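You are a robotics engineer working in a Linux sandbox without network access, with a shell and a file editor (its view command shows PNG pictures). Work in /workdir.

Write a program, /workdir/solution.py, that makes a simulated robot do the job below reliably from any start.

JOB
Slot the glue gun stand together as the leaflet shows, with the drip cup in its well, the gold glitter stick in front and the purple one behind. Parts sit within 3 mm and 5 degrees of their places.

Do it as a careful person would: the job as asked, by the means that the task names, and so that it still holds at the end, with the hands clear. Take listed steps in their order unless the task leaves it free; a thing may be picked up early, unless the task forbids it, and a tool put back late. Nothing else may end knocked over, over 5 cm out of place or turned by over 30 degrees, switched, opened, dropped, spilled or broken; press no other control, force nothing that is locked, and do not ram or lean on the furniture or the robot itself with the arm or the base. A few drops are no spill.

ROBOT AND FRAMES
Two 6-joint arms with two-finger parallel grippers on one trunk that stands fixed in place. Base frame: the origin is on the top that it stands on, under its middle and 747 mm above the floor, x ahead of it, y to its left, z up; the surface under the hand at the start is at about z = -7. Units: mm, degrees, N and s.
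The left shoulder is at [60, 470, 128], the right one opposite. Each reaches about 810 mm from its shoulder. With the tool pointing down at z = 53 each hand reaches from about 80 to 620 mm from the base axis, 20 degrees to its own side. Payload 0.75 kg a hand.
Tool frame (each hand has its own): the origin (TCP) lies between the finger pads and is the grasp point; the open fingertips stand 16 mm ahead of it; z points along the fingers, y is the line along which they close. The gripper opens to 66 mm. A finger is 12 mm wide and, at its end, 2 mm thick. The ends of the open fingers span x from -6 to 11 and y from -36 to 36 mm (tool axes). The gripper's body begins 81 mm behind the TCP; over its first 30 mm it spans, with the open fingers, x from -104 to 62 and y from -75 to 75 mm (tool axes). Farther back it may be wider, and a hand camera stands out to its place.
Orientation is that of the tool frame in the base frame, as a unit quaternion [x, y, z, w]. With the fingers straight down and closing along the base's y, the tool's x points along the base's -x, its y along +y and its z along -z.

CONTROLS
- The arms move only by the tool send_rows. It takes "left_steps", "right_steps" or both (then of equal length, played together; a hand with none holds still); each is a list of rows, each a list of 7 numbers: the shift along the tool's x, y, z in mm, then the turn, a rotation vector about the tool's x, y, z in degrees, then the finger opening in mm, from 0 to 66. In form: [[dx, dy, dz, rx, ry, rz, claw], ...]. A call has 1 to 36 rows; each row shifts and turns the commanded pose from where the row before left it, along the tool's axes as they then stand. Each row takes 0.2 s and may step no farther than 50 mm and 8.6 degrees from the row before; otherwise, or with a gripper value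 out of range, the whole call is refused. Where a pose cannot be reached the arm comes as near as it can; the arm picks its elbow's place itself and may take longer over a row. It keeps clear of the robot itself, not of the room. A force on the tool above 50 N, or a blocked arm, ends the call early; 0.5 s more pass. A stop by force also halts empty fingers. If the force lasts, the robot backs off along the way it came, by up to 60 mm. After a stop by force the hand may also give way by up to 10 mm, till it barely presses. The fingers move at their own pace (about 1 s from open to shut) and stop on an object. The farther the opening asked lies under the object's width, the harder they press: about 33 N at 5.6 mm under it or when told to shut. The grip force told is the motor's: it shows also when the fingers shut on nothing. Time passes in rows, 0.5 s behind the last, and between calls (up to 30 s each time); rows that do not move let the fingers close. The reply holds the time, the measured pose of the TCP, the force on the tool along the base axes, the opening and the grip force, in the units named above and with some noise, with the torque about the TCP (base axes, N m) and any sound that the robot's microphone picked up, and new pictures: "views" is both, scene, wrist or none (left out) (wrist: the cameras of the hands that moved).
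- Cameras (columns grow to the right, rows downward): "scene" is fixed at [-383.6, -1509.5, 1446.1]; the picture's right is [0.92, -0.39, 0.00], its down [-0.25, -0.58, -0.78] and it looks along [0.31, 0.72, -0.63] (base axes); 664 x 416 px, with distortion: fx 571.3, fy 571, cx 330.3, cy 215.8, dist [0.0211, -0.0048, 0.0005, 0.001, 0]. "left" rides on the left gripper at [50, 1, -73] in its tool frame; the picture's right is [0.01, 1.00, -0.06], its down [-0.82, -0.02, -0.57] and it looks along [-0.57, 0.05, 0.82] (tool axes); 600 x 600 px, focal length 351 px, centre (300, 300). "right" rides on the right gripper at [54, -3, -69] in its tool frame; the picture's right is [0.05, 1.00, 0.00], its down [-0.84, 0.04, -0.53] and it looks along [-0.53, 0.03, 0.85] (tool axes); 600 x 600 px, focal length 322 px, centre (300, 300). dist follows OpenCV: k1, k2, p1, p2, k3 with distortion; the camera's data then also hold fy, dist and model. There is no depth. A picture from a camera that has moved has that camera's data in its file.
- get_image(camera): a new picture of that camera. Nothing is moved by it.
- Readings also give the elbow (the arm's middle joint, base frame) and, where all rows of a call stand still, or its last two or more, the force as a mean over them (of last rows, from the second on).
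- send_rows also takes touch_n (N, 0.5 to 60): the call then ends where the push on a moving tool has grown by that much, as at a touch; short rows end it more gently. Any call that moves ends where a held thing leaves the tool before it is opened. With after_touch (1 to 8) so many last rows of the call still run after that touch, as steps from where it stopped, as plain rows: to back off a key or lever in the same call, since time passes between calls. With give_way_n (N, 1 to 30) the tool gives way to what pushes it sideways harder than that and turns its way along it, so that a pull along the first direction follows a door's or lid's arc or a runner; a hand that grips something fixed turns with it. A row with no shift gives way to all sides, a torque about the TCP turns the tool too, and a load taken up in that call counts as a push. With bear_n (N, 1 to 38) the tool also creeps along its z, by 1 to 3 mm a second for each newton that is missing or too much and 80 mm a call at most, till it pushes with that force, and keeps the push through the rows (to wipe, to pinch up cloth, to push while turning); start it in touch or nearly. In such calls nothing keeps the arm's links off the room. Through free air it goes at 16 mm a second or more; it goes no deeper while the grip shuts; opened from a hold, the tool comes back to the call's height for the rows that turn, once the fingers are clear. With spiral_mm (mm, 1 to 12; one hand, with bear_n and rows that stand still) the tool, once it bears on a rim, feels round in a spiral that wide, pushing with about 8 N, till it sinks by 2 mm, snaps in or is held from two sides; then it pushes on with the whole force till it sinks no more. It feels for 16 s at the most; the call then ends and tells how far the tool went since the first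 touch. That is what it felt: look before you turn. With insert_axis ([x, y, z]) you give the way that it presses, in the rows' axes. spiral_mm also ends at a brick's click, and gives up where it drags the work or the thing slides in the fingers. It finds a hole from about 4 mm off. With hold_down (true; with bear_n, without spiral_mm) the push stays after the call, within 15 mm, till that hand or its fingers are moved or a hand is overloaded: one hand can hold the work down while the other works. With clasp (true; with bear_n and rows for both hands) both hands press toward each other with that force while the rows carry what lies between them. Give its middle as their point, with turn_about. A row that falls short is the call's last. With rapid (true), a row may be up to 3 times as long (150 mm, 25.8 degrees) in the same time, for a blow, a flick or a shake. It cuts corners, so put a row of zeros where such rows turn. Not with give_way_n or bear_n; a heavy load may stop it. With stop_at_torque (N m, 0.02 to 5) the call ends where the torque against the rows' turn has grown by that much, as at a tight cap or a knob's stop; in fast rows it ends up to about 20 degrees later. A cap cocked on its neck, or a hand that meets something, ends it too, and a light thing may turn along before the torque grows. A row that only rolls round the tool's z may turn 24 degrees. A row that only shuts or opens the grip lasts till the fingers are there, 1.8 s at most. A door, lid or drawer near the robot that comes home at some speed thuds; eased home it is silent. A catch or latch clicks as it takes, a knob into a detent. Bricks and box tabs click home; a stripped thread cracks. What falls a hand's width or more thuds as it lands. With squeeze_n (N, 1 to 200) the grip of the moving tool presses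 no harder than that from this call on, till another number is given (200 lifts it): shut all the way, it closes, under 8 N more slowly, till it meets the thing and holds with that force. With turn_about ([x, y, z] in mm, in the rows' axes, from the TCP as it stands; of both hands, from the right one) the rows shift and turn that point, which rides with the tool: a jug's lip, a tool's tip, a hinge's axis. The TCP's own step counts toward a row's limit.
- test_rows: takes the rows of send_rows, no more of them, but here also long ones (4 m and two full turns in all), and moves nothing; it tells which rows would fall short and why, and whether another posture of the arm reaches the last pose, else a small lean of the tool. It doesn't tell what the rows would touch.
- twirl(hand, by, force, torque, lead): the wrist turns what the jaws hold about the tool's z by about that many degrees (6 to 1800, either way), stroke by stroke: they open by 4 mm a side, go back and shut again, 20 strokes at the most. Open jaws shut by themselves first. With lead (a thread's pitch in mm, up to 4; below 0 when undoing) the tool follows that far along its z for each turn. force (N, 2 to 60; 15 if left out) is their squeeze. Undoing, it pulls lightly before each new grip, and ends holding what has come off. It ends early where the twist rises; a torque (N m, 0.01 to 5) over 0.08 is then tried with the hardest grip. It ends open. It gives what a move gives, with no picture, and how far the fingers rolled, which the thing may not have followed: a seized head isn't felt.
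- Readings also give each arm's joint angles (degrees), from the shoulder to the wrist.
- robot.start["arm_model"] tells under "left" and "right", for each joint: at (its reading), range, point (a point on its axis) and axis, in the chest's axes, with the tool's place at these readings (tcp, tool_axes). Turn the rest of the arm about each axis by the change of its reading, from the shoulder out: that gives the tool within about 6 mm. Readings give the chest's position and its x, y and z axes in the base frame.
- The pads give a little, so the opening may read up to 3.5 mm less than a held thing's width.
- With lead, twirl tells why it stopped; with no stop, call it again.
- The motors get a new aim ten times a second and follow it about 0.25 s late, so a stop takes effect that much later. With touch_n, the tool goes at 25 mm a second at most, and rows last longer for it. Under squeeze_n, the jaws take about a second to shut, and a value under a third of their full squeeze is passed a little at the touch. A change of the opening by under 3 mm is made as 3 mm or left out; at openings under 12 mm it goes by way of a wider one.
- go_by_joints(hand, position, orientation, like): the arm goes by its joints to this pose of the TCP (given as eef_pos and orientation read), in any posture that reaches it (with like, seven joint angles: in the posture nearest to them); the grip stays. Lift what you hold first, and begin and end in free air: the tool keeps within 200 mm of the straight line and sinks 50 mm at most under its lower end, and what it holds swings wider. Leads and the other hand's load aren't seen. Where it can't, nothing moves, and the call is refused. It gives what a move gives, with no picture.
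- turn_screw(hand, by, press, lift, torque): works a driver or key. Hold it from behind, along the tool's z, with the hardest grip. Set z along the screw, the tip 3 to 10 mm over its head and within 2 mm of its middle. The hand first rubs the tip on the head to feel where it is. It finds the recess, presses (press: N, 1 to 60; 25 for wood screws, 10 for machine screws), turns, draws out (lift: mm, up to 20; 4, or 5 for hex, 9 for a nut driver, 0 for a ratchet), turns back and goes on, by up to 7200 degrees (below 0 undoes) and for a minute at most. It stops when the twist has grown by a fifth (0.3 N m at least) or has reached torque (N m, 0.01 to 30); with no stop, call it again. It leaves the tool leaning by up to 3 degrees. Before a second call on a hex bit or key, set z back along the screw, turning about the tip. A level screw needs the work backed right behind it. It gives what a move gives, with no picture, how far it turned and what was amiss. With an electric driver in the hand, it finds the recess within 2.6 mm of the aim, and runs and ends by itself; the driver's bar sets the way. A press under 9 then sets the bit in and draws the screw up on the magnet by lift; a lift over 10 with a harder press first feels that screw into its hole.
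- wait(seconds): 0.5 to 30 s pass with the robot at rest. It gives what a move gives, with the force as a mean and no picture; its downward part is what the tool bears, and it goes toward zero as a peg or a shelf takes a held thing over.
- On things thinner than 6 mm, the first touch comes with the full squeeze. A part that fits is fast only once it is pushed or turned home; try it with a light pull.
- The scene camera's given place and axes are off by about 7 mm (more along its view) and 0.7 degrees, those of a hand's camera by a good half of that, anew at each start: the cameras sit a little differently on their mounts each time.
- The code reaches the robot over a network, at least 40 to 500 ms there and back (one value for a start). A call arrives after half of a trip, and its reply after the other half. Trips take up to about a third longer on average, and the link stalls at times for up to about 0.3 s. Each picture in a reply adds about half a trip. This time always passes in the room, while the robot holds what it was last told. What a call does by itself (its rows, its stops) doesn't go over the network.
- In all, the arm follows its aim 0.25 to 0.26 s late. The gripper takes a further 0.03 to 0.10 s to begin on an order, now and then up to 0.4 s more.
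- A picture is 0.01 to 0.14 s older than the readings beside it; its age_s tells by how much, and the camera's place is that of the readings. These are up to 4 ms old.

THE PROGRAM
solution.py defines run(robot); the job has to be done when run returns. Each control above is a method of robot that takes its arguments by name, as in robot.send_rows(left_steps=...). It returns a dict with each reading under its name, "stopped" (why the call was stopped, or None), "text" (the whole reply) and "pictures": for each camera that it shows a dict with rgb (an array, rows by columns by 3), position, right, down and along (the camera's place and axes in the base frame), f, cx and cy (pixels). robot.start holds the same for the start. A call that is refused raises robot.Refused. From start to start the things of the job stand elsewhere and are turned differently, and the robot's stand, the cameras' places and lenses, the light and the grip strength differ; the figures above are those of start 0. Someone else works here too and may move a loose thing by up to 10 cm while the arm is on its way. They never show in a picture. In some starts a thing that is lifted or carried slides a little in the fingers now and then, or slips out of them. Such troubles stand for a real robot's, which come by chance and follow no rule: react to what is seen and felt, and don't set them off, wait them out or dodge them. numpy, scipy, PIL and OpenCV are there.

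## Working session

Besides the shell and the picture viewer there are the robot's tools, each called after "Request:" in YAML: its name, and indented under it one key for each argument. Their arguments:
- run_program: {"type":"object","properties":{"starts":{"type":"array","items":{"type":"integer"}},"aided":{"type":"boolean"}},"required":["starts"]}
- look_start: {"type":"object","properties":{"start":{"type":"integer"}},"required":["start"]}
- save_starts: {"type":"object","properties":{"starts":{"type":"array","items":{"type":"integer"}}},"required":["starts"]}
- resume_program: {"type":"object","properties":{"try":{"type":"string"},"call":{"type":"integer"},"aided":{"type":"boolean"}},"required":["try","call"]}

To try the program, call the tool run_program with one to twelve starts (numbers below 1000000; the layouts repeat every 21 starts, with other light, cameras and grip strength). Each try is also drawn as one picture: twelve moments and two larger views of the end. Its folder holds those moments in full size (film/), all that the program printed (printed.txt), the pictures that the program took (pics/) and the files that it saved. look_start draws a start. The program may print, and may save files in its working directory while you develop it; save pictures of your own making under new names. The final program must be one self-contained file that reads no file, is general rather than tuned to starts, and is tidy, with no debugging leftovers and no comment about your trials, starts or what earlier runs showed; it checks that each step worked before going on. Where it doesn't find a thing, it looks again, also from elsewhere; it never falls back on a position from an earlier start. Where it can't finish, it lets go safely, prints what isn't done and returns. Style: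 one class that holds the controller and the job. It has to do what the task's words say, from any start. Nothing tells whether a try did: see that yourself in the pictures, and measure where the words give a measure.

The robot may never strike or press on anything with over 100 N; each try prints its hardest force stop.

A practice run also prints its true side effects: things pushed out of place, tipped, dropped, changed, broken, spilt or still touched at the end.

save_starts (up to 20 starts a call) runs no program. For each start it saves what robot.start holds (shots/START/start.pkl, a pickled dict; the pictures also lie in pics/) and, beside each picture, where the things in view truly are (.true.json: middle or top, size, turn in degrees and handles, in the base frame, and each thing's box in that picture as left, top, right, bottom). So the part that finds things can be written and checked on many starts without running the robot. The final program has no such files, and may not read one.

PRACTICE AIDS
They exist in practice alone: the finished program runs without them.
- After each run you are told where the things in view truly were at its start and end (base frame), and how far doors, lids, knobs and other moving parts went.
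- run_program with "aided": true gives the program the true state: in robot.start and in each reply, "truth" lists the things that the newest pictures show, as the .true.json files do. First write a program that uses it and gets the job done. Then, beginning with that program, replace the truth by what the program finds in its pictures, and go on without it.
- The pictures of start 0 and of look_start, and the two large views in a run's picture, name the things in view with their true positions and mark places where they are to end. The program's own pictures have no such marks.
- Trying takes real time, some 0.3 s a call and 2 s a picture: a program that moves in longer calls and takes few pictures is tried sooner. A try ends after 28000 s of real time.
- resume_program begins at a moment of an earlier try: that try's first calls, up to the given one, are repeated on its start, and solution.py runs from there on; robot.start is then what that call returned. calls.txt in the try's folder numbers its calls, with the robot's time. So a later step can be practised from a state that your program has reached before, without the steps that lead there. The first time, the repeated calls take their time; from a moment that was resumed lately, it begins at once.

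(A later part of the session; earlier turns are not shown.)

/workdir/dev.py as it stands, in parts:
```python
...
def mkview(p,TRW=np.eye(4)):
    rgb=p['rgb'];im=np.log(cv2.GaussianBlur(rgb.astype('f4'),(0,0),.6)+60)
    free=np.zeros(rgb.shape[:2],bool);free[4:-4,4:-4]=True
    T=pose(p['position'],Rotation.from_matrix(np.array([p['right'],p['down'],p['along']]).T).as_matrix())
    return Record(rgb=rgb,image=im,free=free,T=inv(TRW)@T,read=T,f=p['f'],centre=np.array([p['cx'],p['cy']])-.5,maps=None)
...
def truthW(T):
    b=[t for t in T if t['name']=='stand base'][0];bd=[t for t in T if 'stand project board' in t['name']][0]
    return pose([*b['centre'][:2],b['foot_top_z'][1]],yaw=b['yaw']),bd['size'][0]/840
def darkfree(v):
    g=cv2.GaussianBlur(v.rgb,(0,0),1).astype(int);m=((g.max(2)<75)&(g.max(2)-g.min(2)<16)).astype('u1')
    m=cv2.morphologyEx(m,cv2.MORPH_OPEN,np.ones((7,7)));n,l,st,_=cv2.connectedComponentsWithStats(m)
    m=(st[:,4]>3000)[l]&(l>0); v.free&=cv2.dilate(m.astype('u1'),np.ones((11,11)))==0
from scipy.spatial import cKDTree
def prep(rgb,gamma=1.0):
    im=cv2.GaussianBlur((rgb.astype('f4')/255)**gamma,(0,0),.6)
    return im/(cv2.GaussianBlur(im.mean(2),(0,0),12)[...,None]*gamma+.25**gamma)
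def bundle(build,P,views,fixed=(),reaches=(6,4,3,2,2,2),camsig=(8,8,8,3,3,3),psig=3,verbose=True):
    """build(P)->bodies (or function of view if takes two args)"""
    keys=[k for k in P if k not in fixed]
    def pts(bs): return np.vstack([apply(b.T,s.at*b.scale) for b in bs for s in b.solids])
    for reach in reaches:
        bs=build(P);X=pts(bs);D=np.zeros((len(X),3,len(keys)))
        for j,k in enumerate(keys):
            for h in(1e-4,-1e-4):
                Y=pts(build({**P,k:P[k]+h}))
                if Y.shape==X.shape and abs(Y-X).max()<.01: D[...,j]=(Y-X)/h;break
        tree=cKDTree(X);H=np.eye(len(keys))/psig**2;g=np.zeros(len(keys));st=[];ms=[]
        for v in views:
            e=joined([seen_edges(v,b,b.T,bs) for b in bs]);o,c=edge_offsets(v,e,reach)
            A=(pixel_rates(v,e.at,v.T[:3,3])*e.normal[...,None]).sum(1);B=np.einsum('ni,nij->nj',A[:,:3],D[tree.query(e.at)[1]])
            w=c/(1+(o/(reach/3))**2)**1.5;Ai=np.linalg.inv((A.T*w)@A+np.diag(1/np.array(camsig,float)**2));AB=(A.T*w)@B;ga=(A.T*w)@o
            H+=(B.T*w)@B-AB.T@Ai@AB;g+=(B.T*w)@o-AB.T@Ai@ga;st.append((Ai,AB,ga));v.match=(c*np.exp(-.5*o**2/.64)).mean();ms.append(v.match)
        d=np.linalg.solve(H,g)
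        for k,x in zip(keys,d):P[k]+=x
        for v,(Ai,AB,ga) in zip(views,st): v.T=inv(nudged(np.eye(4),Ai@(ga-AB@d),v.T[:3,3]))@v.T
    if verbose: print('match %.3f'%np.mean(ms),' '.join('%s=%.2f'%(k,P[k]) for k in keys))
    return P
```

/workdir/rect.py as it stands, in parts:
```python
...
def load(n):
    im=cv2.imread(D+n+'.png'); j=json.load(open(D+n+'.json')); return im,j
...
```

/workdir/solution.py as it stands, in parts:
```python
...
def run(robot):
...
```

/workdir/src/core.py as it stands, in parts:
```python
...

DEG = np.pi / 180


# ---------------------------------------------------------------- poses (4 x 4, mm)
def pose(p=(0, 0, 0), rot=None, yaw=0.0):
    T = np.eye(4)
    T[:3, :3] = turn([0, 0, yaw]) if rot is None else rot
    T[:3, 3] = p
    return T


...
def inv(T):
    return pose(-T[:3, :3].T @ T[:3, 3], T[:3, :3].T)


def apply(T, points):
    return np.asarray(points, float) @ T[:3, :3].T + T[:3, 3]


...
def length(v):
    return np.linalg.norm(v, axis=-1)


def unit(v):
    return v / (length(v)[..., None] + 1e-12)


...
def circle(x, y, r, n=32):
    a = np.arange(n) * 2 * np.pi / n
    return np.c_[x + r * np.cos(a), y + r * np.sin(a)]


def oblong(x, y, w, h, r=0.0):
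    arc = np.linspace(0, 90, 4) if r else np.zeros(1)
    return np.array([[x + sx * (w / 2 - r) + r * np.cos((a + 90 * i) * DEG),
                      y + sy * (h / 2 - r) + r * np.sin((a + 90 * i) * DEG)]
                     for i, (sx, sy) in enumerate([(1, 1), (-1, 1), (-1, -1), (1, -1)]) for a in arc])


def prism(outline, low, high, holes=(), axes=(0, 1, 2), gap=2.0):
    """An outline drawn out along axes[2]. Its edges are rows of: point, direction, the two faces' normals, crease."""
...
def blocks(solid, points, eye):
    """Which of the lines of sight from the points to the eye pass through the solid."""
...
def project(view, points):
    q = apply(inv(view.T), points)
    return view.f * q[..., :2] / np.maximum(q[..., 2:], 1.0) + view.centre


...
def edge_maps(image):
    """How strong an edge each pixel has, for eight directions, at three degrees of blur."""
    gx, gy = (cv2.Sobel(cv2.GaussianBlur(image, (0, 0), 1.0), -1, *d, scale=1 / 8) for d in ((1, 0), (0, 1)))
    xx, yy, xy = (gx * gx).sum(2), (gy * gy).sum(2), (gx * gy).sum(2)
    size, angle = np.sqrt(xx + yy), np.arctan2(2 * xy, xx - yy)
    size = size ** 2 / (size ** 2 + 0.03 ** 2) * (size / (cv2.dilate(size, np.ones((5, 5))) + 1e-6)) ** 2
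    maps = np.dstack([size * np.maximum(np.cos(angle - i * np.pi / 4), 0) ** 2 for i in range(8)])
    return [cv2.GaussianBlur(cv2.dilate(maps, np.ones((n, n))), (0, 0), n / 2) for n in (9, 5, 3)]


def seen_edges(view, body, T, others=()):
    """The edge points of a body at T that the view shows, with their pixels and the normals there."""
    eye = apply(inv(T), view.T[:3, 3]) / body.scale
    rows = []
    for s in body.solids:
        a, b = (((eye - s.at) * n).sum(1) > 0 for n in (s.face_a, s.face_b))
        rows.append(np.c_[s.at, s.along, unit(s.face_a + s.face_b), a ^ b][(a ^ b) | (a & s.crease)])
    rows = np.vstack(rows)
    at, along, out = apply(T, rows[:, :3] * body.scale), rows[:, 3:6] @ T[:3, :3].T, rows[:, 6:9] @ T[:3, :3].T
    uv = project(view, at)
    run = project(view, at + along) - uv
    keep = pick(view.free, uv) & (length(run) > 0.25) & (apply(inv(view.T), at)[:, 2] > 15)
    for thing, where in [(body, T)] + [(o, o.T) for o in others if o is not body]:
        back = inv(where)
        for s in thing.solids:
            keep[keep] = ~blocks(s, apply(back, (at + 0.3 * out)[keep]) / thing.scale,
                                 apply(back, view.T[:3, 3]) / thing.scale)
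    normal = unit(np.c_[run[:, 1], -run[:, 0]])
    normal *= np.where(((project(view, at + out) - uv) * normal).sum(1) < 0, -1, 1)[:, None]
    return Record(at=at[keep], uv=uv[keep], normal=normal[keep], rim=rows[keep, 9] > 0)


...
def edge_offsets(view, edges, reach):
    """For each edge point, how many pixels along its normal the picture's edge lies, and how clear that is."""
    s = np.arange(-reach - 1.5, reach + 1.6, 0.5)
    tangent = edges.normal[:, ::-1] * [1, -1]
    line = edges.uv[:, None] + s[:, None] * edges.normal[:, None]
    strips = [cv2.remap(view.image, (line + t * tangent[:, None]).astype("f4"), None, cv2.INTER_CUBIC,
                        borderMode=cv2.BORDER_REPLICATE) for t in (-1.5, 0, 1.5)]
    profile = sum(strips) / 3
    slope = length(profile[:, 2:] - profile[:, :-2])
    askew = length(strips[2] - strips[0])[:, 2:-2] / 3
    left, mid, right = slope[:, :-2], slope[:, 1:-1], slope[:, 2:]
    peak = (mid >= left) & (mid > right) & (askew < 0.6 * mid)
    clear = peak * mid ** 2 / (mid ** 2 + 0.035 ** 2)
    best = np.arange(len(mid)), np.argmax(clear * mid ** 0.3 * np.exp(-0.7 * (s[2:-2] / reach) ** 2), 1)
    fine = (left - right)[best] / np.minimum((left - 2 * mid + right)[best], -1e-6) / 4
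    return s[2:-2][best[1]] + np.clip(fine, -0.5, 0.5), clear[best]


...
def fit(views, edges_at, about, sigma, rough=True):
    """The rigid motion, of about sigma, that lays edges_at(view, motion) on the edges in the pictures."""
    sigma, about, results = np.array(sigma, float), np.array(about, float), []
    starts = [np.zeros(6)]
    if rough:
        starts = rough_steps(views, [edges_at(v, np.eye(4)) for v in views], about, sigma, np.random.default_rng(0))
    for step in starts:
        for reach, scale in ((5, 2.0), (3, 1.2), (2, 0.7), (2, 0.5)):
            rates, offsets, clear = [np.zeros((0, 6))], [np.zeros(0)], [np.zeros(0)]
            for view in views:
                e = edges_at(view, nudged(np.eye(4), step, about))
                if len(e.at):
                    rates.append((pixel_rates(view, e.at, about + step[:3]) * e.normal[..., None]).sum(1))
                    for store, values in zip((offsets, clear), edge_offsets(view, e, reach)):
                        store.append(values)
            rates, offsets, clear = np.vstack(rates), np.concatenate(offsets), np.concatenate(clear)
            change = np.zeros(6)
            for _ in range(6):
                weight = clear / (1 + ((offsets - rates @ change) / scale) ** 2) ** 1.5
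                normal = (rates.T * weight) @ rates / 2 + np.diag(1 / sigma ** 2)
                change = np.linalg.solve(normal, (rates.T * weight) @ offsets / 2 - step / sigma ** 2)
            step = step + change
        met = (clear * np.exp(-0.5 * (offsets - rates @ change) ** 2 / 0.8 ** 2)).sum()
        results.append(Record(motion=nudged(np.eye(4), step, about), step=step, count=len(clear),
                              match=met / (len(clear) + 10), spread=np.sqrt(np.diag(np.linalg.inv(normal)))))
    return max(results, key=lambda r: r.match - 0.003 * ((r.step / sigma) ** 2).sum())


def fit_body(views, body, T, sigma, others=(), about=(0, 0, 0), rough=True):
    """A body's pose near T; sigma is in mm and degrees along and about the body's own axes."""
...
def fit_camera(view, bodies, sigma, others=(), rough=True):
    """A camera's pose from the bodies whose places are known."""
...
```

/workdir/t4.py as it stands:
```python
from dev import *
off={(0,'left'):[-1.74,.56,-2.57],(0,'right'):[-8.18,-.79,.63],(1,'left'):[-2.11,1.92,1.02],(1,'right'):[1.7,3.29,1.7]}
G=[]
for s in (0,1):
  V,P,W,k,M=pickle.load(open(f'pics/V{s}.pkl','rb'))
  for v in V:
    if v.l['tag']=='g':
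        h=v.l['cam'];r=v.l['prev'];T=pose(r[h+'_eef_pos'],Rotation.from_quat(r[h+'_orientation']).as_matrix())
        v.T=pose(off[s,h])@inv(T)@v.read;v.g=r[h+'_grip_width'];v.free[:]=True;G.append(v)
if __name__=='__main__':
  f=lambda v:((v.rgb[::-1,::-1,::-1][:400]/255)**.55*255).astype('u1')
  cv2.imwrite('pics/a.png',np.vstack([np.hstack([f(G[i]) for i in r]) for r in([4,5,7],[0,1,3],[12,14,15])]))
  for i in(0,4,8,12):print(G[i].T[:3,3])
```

View /workdir/pics/a.png

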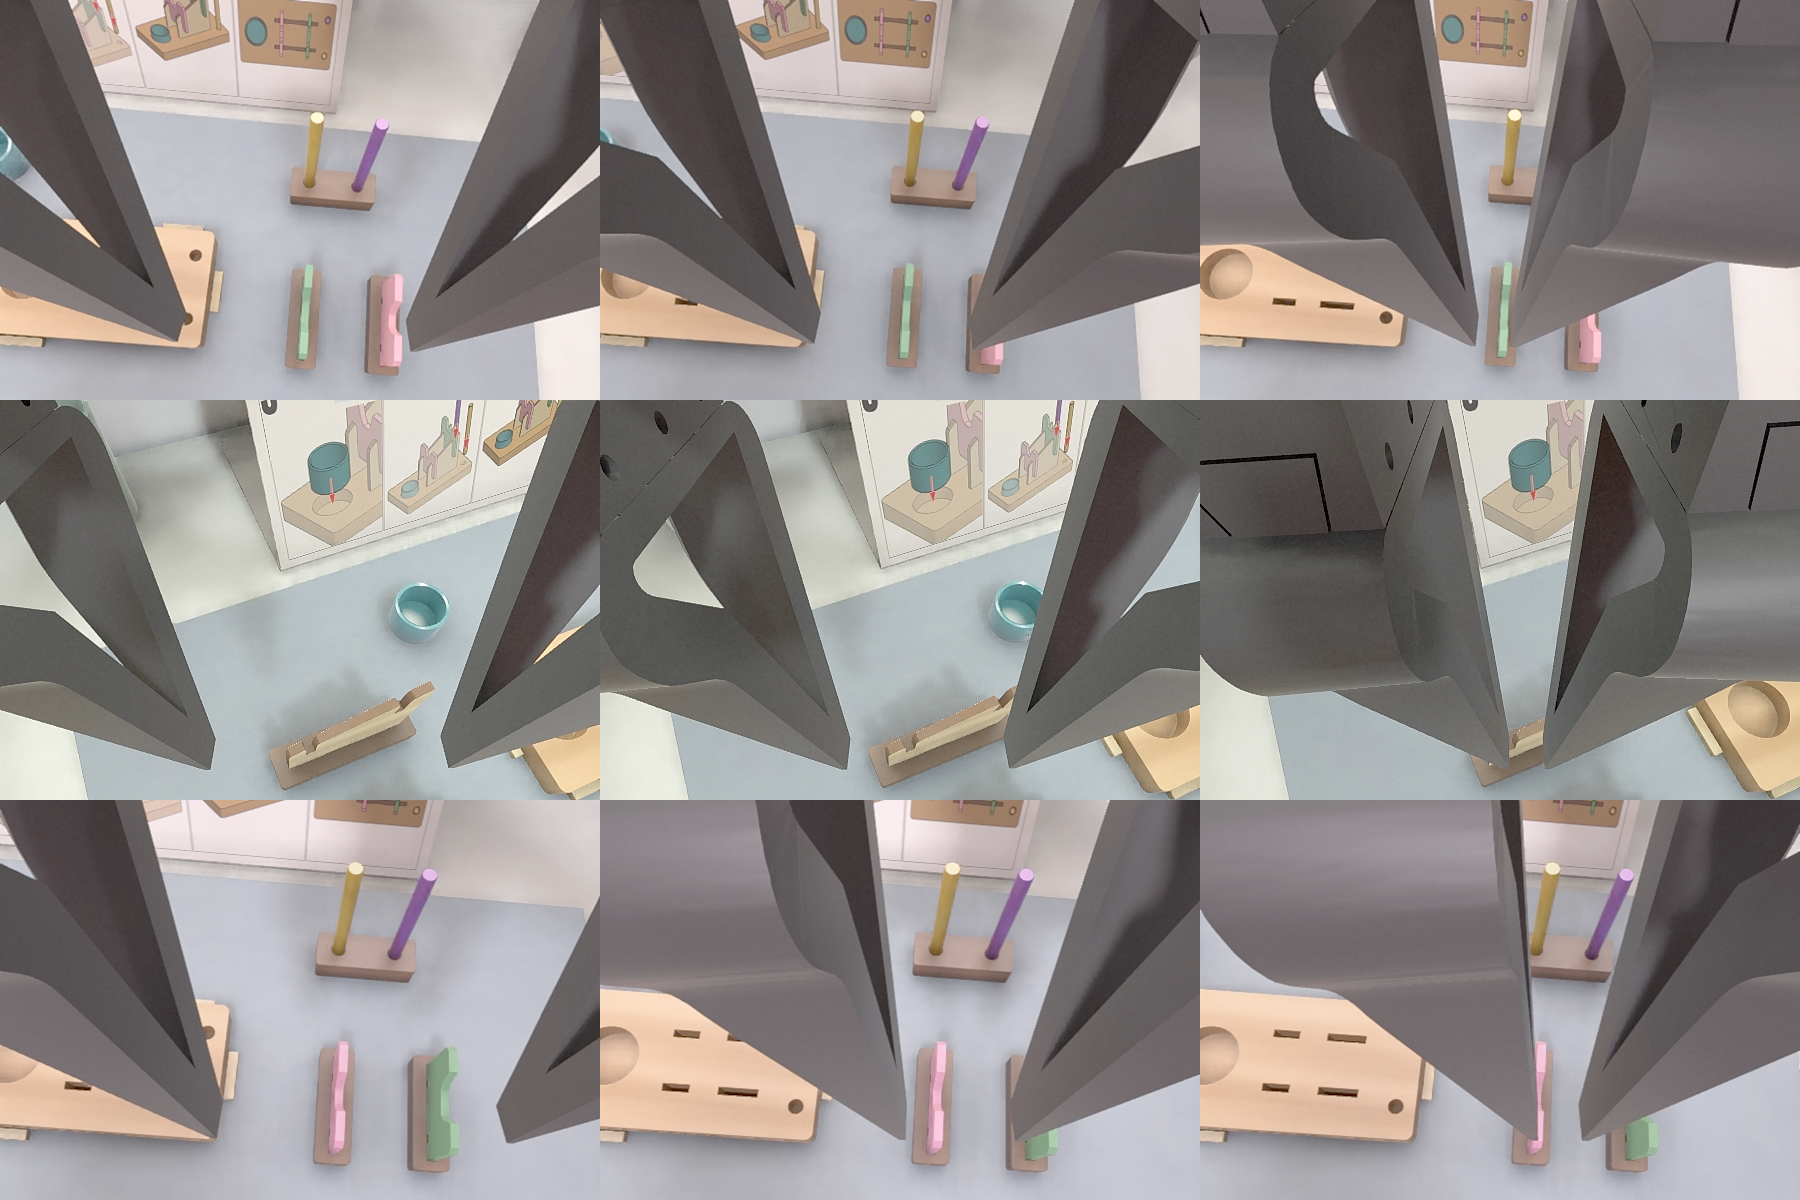

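```bash
cd /workdir; python - <<'E'
s=open('src/core.py').read()
s=s.replace('''    profile = sum(strips) / 3
    slope = length(profile[:, 2:] - profile[:, :-2])
    askew = length(strips[2] - strips[0])[:, 2:-2] / 3
    left, mid, right = slope[:, :-2], slope[:, 1:-1], slope[:, 2:]
    peak = (mid >= left) & (mid > right) & (askew < 0.6 * mid)
    clear = peak * mid ** 2 / (mid ** 2 + 0.035 ** 2)
    best = np.arange(len(mid)), np.argmax(clear * mid ** 0.3 * np.exp(-0.7 * (s[2:-2] / reach) ** 2), 1)
    fine = (left - right)[best] / np.minimum((left - 2 * mid + right)[best], -1e-6) / 4
''','''    profile = sum(strips) / 3
    rise = profile[:, 2:] - profile[:, :-2]
    slope, contrast = length(rise), length(rise[:, 1:-1] / (profile[:, 2:-2] + BLACK))
    askew = length(strips[2] - strips[0])[:, 2:-2] / 3
    left, mid, right = slope[:, :-2], slope[:, 1:-1], slope[:, 2:]
    peak = (mid >= left) & (mid > right) & (askew < 0.6 * mid)
    clear = peak * contrast ** 2 / (contrast ** 2 + 0.09 ** 2)
    best = np.arange(len(mid)), np.argmax(clear * contrast ** 0.3 * np.exp(-0.7 * (s[2:-2] / reach) ** 2), 1)
    fine = (left - right)[best] / np.minimum((left - 2 * mid + right)[best], -1e-9) / 4
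''')
s=s.replace('''    gx, gy = (cv2.Sobel(cv2.GaussianBlur(image, (0, 0), 1.0), -1, *d, scale=1 / 8) for d in ((1, 0), (0, 1)))
''','''    image = np.log(cv2.GaussianBlur(image, (0, 0), 0.9) + BLACK)
    gx, gy = (cv2.Sobel(image, -1, *d, scale=1 / 8) for d in ((1, 0), (0, 1)))
''').replace("size ** 2 + 0.03 ** 2","size ** 2 + 0.08 ** 2").replace("DEG = np.pi / 180\n","DEG = np.pi / 180\nBLACK = 0.025  # light level under which contrast is mostly grain\n")
open('src/core.py','w').write(s)
s=open('dev.py').read()
s=s.replace("im=np.log(cv2.GaussianBlur(rgb.astype('f4'),(0,0),.6)+60)","im=prep(rgb)")
i=s.index('def prep');j=s.index('def bundle')
s=s[:i]+"def prep(rgb): return cv2.GaussianBlur((rgb.astype('f4')/255)**2.2,(0,0),.6)\n"+s[j:]
open('dev.py','w').write(s)
E
cat > t5.py <<'E'
from t4 import *
from scipy.optimize import least_squares
# hand-picked corners (upright picture): view, sign, name, u, v
obs=[(4,1,'B',184,312),(4,1,'C',179,341),(4,-1,'B',407,320),(4,-1,'C',411,351),(5,1,'B',220,314),(5,1,'C',215,343),(7,1,'B',279,316),(7,1,'C',276,345),(7,-1,'B',313,318),(7,-1,'C',312,347),
(0,1,'B',215,339),(0,1,'C',211,369),(0,-1,'B',441,336),(0,-1,'C',448,368),(1,1,'B',250,339),(1,1,'C',247,369),(1,-1,'B',405,337),(1,-1,'C',410,368),(12,1,'B',222,303),(12,1,'C',216,338),(12,-1,'B',497,306),(12,-1,'C',506,343),(15,-1,'B',379,304),(15,-1,'C',384,341),
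(7,1,'D',52,245),(7,-1,'D',520,262),(3,1,'D',135,293),(3,-1,'D',535,282),(14,1,'D',72,192),(15,1,'D',135,193)]
pts={}
for n in 'BCD':
    o=[x for x in obs if x[2]==n]
    f=lambda p:np.concatenate([project(G[i],[p[0],s*(p[1]+G[i].g/2),p[2]])-(599-np.array([u,v])) for i,s,_,u,v in o])
    r=least_squares(f,[0,0,10.]);print(n,r.x,r.fun.std());pts[n]=r.x
def line(P,g,s): return np.array([[P[0],P[1],-25],[P[2],P[3],P[4]],[P[5],P[3],P[6]],[P[5],P[7],P[6]],[P[8],P[9],P[10]]])*[1,s,1]+[0,s*g/2,0]
def samples(P,g):
    at=[];al=[]
    for s in(1,-1):
        L=line(P,g,s)
        for a,b,t in((1,0,np.linspace(.03,.8,30)),(1,2,np.linspace(.15,.85,10)),(3,4,np.linspace(.05,.7,30))):
            at.append(L[a]+t[:,None]*(L[b]-L[a]));al.append(np.tile(unit(L[b]-L[a]),(len(t),1)))
    return np.vstack(at),np.vstack(al)
def ray(v,u,w,y):
    d=v.T[:3,:3]@np.r_[(599-np.array([u,w])-v.centre)/v.f,1];return v.T[:3,3]+d*(y-v.T[1,3])/d[1]
print(ray(G[4],68,0,33),ray(G[0],92,25,33),ray(G[12],122,0,33),ray(G[4],538,0,-33))
a=ray(G[4],68,0,33);B=pts['B'];a=B+(a-B)*(-25-B[2])/(a[2]-B[2])
P=np.r_[a[0],0,B[0],0,B[2],pts['C'][0],pts['C'][2],1,pts['D']];x=np.r_[P,np.zeros(12)]
for v in G:v.image=prep(v.rgb)
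for reach in(8,5,3,2):
    S=[]
    for i,v in enumerate(G):
        at,al=samples(x,v.g);at=at-x[11+i//4*3:][:3];uv=project(v,at);run=project(v,at+al)-uv;n=unit(run[:,::-1]*[1,-1]);o,c=edge_offsets(v,Record(uv=uv,normal=n),reach);c*=(uv>5).all(1)&(uv<595).all(1);S.append((uv+o[:,None]*n,n,c))
    def f(x): return np.concatenate([((project(v,samples(x,v.g)[0]-x[11+i//4*3:][:3])-S[i][0])*S[i][1]).sum(1)*S[i][2] for i,v in enumerate(G)]+[x[11:]*.5,[x[10]-P[10]]])
    r=least_squares(f,x,loss='soft_l1',f_scale=.5);x=r.x;print(x,r.fun.std())
E
python t5.py
```

```text
B [-0.75  0.06 15.12] 0.8236786411258307
C [ 8.2   0.35 16.58] 0.865959440528449
D [ 19.6   23.87 -37.29] 6.938933340807617
[-14.45  33.   -52.44] [-11.9   33.   -58.76] [ -1.23  33.   -47.01] [-12.41 -33.   -53.71]
[-14.94   3.25  -1.49  -0.1   16.04   8.56  15.77   1.76  18.79  25.75 -37.38   0.04  -0.02   0.05  -0.08  -0.11   0.16   0.31  -0.13   0.7   -0.28   0.26   0.4 ] 1.1804805037809223
[-16.1    3.97  -1.56  -0.06  15.82   8.5   15.68   1.7   18.57  25.83 -37.3    0.06  -0.03  -0.27  -0.08  -0.11  -0.14   0.3   -0.14   0.49  -0.27   0.3    0.06] 0.6040091969667403
[-16.15   4.    -1.59  -0.05  15.76   8.49  15.72   1.67  18.56  25.82 -37.29   0.06  -0.03  -0.31  -0.09  -0.1   -0.13   0.31  -0.14   0.45  -0.27   0.3    0.03] 0.47429281191239236
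[-16.15   4.    -1.6   -0.05  15.74   8.49  15.74   1.64  18.56  25.81 -37.29   0.06  -0.03  -0.32  -0.1   -0.1   -0.12   0.31  -0.14   0.44  -0.27   0.3    0.02] 0.44655695100955733
```

```bash
cd /workdir
cat > src/shapes.py <<'E'


# The kit at its nominal size. The stand's frame has its origin in the middle of the base's top,
# x from the well to the sticks' holes, y from the front to the back.
BOARD_Z = -18.0
WELL = (-64, 0)
STICK_HOLES = [(85, -30), (85, 30)]
SIDE_RACKS = [(-230, -45), (-230, 40)]
REST_RACKS = [(190, -20), (265, -20)]
STICK_RACKS = [(186, 115), (234, 115)]
BASE = [prism(oblong(0, 0, 200, 110, 6), BOARD_Z, 0,
              [circle(*WELL, 24, 48), *(circle(*xy, 6.05, 16) for xy in STICK_HOLES),
               *(oblong(x, y, w, 6.7) for x, w in ((-7, 20.7), (40, 30.7)) for y in (-22, 22))], gap=2.5)]
RACKS = [*(prism(oblong(*xy, 110, 30, 3), BOARD_Z, -2, gap=4) for xy in SIDE_RACKS),
         *(prism(oblong(*xy, 28, 92, 3), BOARD_Z, -2, gap=4) for xy in REST_RACKS),
         prism(oblong(210, 115, 85, 32, 3), BOARD_Z, 0, gap=4),
         *(prism(oblong(*cleat), BOARD_Z, -12, gap=5) for cleat in
           ((-105.5, 0, 8, 40), (105.5, 0, 8, 40), (-65, -60.5, 40, 8), (65, 60.5, 40, 8))),
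         prism(oblong(0, 40, 840, 310), BOARD_Z - 9, BOARD_Z, gap=14)]
FINGER = np.array([[-16.15, 4, -25], [-1.6, 0, 15.75], [8.5, 0, 15.75], [8.5, 1.65, 15.75], [18.55, 25.8, -37.3]])
E
cat > t6.py <<'E'
from dev import *
exec(open('src/shapes.py').read())
def rectify(v,T,xr,zr,s=6,y=0):
    X,Z=np.meshgrid(np.arange(xr[0],xr[1],1/s),np.arange(zr[1],zr[0],-1/s))
    out=cv2.remap(v.rgb[...,::-1],project(v,apply(T,np.dstack([X,X*0+y,Z]))).astype('f4'),None,cv2.INTER_CUBIC)
    for x in range(-300,300,10):
        for z in range(-300,300,10): cv2.circle(out,(int((x-xr[0])*s),int((zr[1]-z)*s)),1 if (x%50 or z%50) else 3,(255,0,0),-1)
    return out
if __name__=='__main__':
  V,P,W,k,M=pickle.load(open('pics/V0.pkl','rb'));ims=[]
  B=[Record(scale=k,T=np.eye(4),solids=s) for s in(BASE,RACKS)]
  for i,T,y in((-6,pose(np.array([-230,-45,-14])*k),-3),(-4,pose(np.array([265,-20,-14])*k,yaw=90),-3),(-2,pose(np.array([190,-20,-14])*k,yaw=90),-3)):
    v=V[i];v.image=prep(v.rgb);v.T=inv(W)@v.read;r=fit_camera(v,B,[6,6,6,2,2,2]);v.T=r.T;r=fit_camera(v,B,[6,6,6,2,2,2],rough=False);v.T=r.T;print(r.match)
    ims.append(rectify(v,T@np.diag([k,k,k,1]),(-50,50),(0,95),y=y))
  cv2.imwrite('pics/a.png',np.hstack(ims))
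E
python t6.py
```

```text
0.6190953580550551
0.7119967380706698
0.8309887496039647
```

View /workdir/pics/a.png

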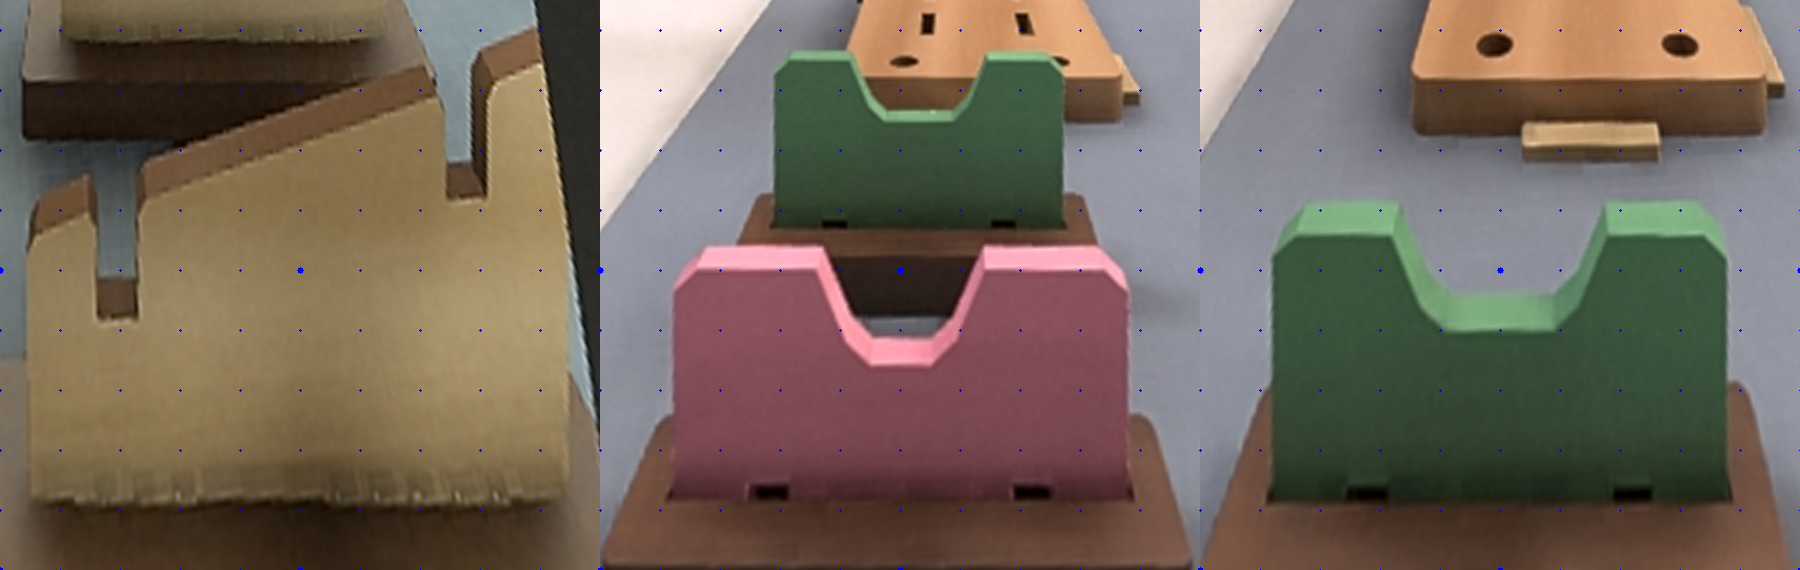

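```bash
cd /workdir; python - <<'E'
s=open('src/core.py').read()
s=s.replace("apply(inv(T), view.T[:3, 3]) / body.scale","apply(inv(T), view.T[:3, 3])").replace("rows[:, :3] * body.scale","rows[:, :3]")
s=s.replace('''apply(back, (at + 0.3 * out)[keep]) / thing.scale,
                                 apply(back, view.T[:3, 3]) / thing.scale)''','''apply(back, (at + 0.3 * out)[keep]), apply(back, view.T[:3, 3]))''')
s=s.replace("spread=np.sqrt(np.diag(np.linalg.inv(normal)))","doubt=np.linalg.inv(normal)")
open('src/core.py','w').write(s)
E
cat >> src/shapes.py <<'E'


def plate(outline):
    return [prism(outline, -3, 3, axes=(0, 2, 1), gap=1.5)]


def rest_plate(height, mouth):
    half = [(17.5, 0), (18.65, 1.2), (18.65, 14), (25.35, 14), (25.35, 1.2), (26.5, 0), (38, 0), (38, height - 4),
            (34, height), (mouth + 8, height), (mouth + 4.5, height - 11), (mouth, height - 16)]
    return plate(half + [(-x, z) for x, z in half[::-1]])


SIDE = plate([(-45, 12), (-37, 12), (-37, 0), (-17, 0), (-17, 12), (5, 12), (5, 0), (35, 0), (35, 12), (45, 12),
              (45, 83), (43, 86), (33, 82), (31.35, 79), (31.35, 62), (24.65, 62), (24.65, 76), (23, 79),
              (-25, 62.5), (-26.65, 59), (-26.65, 42), (-33.35, 42), (-33.35, 57), (-35, 59.5), (-44, 56.5), (-45, 53)])
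NOZZLE_REST = rest_plate(50, 5)
BARREL_REST = rest_plate(56, 9)
CUP = [prism(circle(0, 0, 22.7, 48), 0, 26, [circle(0, 0, 20, 48)])]
STICK = [prism(circle(0, 0, 5.5, 24), 0, 100, gap=1.5)]
E
cat >> dev.py <<'E'
exec(open('/workdir/src/shapes.py').read())
SH={'stand side':SIDE,'nozzle rest':NOZZLE_REST,'barrel rest':BARREL_REST,'drip cup':CUP,'gold glitter stick':STICK,'purple glitter stick':STICK}
def covers(v,body,uv):
    d=np.c_[(uv-v.centre)/v.f,np.ones(len(uv))]*1500;T=inv(body.T)@v.T
    return np.any([blocks(s,apply(T,d),T[:3,3]) for s in body.solids],0)
E
cat > t7.py <<'E'
from dev import *
out={}
g=np.dstack(np.meshgrid(np.arange(0,600,2),np.arange(0,600,2))).reshape(-1,2).astype(float)
for s in range(20):
    st=pickle.load(open(f'shots/{s}/start.pkl','rb'));T=json.load(open(f'shots/{s}/pics/000_scene.true.json'))['things'];W,k=truthW(T)
    B=[Record(T=np.eye(4),solids=x,name=n) for x,n in((BASE,'base'),(RACKS[:5],'rack'),(RACKS[5:-1],'cleat'),(RACKS[-1:],'board'))]
    for h in('left','right'):
        Ps=[]
        for t in T:
            if t['name'] in SH:
                X=inv(W)@pose([*t['centre'][:2],t['foot_top_z'][0]],yaw=t['yaw']);X[:3,3]/=k;Ps.append(Record(T=X,solids=SH[t['name']],name=t['name']))
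        v=mkview(st['pictures'][h],W);v.T[:3,3]/=k;darkfree(v);r=fit_camera(v,B,[8,8,8,3,3,3],Ps);v.T=r.T;r=fit_camera(v,B,[8,8,8,3,3,3],Ps,rough=False);v.T=r.T
        o='%d %s %.2f '%(s,h,r.match)
        for p in Ps:
            r=fit_body([v],p,p.T,[1.5,1.5,.5,1,1,1],B+Ps);p.T=r.T
            if r.count>40:o+='%s %.2f '%(p.name.split()[0],r.match)
        if s<6: print(o)
        ms={id(b):covers(v,b,g).reshape(300,300) for b in B+Ps}
        for b in B[::-1]+Ps:
            m=ms[id(b)]&v.free[::2,::2]
            for c in B+Ps:
                if c is not b and(b.name=='board' or any(c is p for p in Ps)): m=m&~ms[id(c)]
            m=cv2.erode(m.astype('u1'),np.ones((3,3)))>0
            px=v.image[::2,::2][m]
            if b.name=='board':ref=np.median(px,0)
            if len(px)>20: out.setdefault(b.name,[]).append((s,h,px[np.random.permutation(len(px))[:150]],ref))
pickle.dump(out,open('pics/col.pkl','wb'))
im=np.full((800,1600,3),255,'u1')
C={'base':(0,140,255),'rack':(0,0,90),'board':(150,150,150),'stand side':(0,0,0),'nozzle rest':(180,100,255),'barrel rest':(0,170,0),'drip cup':(200,200,0),'gold glitter stick':(0,220,220),'purple glitter stick':(200,0,140)}
for n,c in C.items():
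    for s,h,px,ref in out[n]:
      for j,rr in enumerate((ref/ref.mean(),1)):
        l=np.log(px/rr+.004);a=(l[:,0]-l[:,1]);b=(l[:,0]+l[:,1])/2-l[:,2]
        for x,y in zip(a,b):cv2.circle(im,(int(400+800*j+x*130),int(400-y*130)),1,c,-1)
for j in(0,1):
  for i in range(-3,4):cv2.line(im,(400+800*j+i*130,0),(400+800*j+i*130,800),(200,200,200));cv2.line(im,(0,400+i*130),(1600,400+i*130),(200,200,200))
cv2.imwrite('pics/a.png',im)
E
time python t7.py
```

```text
0 left 0.90 stand 0.74 stand 0.89 drip 0.72 
0 right 0.90 nozzle 0.84 barrel 0.85 drip 0.73 gold 0.73 purple 0.76 
1 left 0.86 stand 0.68 stand 0.83 drip 0.72 
1 right 0.89 nozzle 0.77 barrel 0.69 drip 0.68 gold 0.79 purple 0.79 
2 left 0.87 stand 0.85 stand 0.65 drip 0.68 
2 right 0.86 gold 0.62 purple 0.75 
3 left 0.89 stand 0.88 drip 0.75 
3 right 0.90 nozzle 0.88 barrel 0.79 drip 0.71 gold 0.71 purple 0.75 
4 left 0.85 stand 0.70 stand 0.83 drip 0.64 
4 right 0.87 nozzle 0.85 barrel 0.68 drip 0.59 gold 0.68 purple 0.76 
5 left 0.86 stand 0.69 stand 0.84 drip 0.60 
5 right 0.00 
numpy/_core/fromnumeric.py:3860: RuntimeWarning: Mean of empty slice.
  return _methods._mean(a, axis=axis, dtype=dtype,
numpy/_core/_methods.py:136: RuntimeWarning: invalid value encountered in divide
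  ret = um.true_divide(

real	0m21.996s
user	0m28.564s
sys	0m0.857s
```

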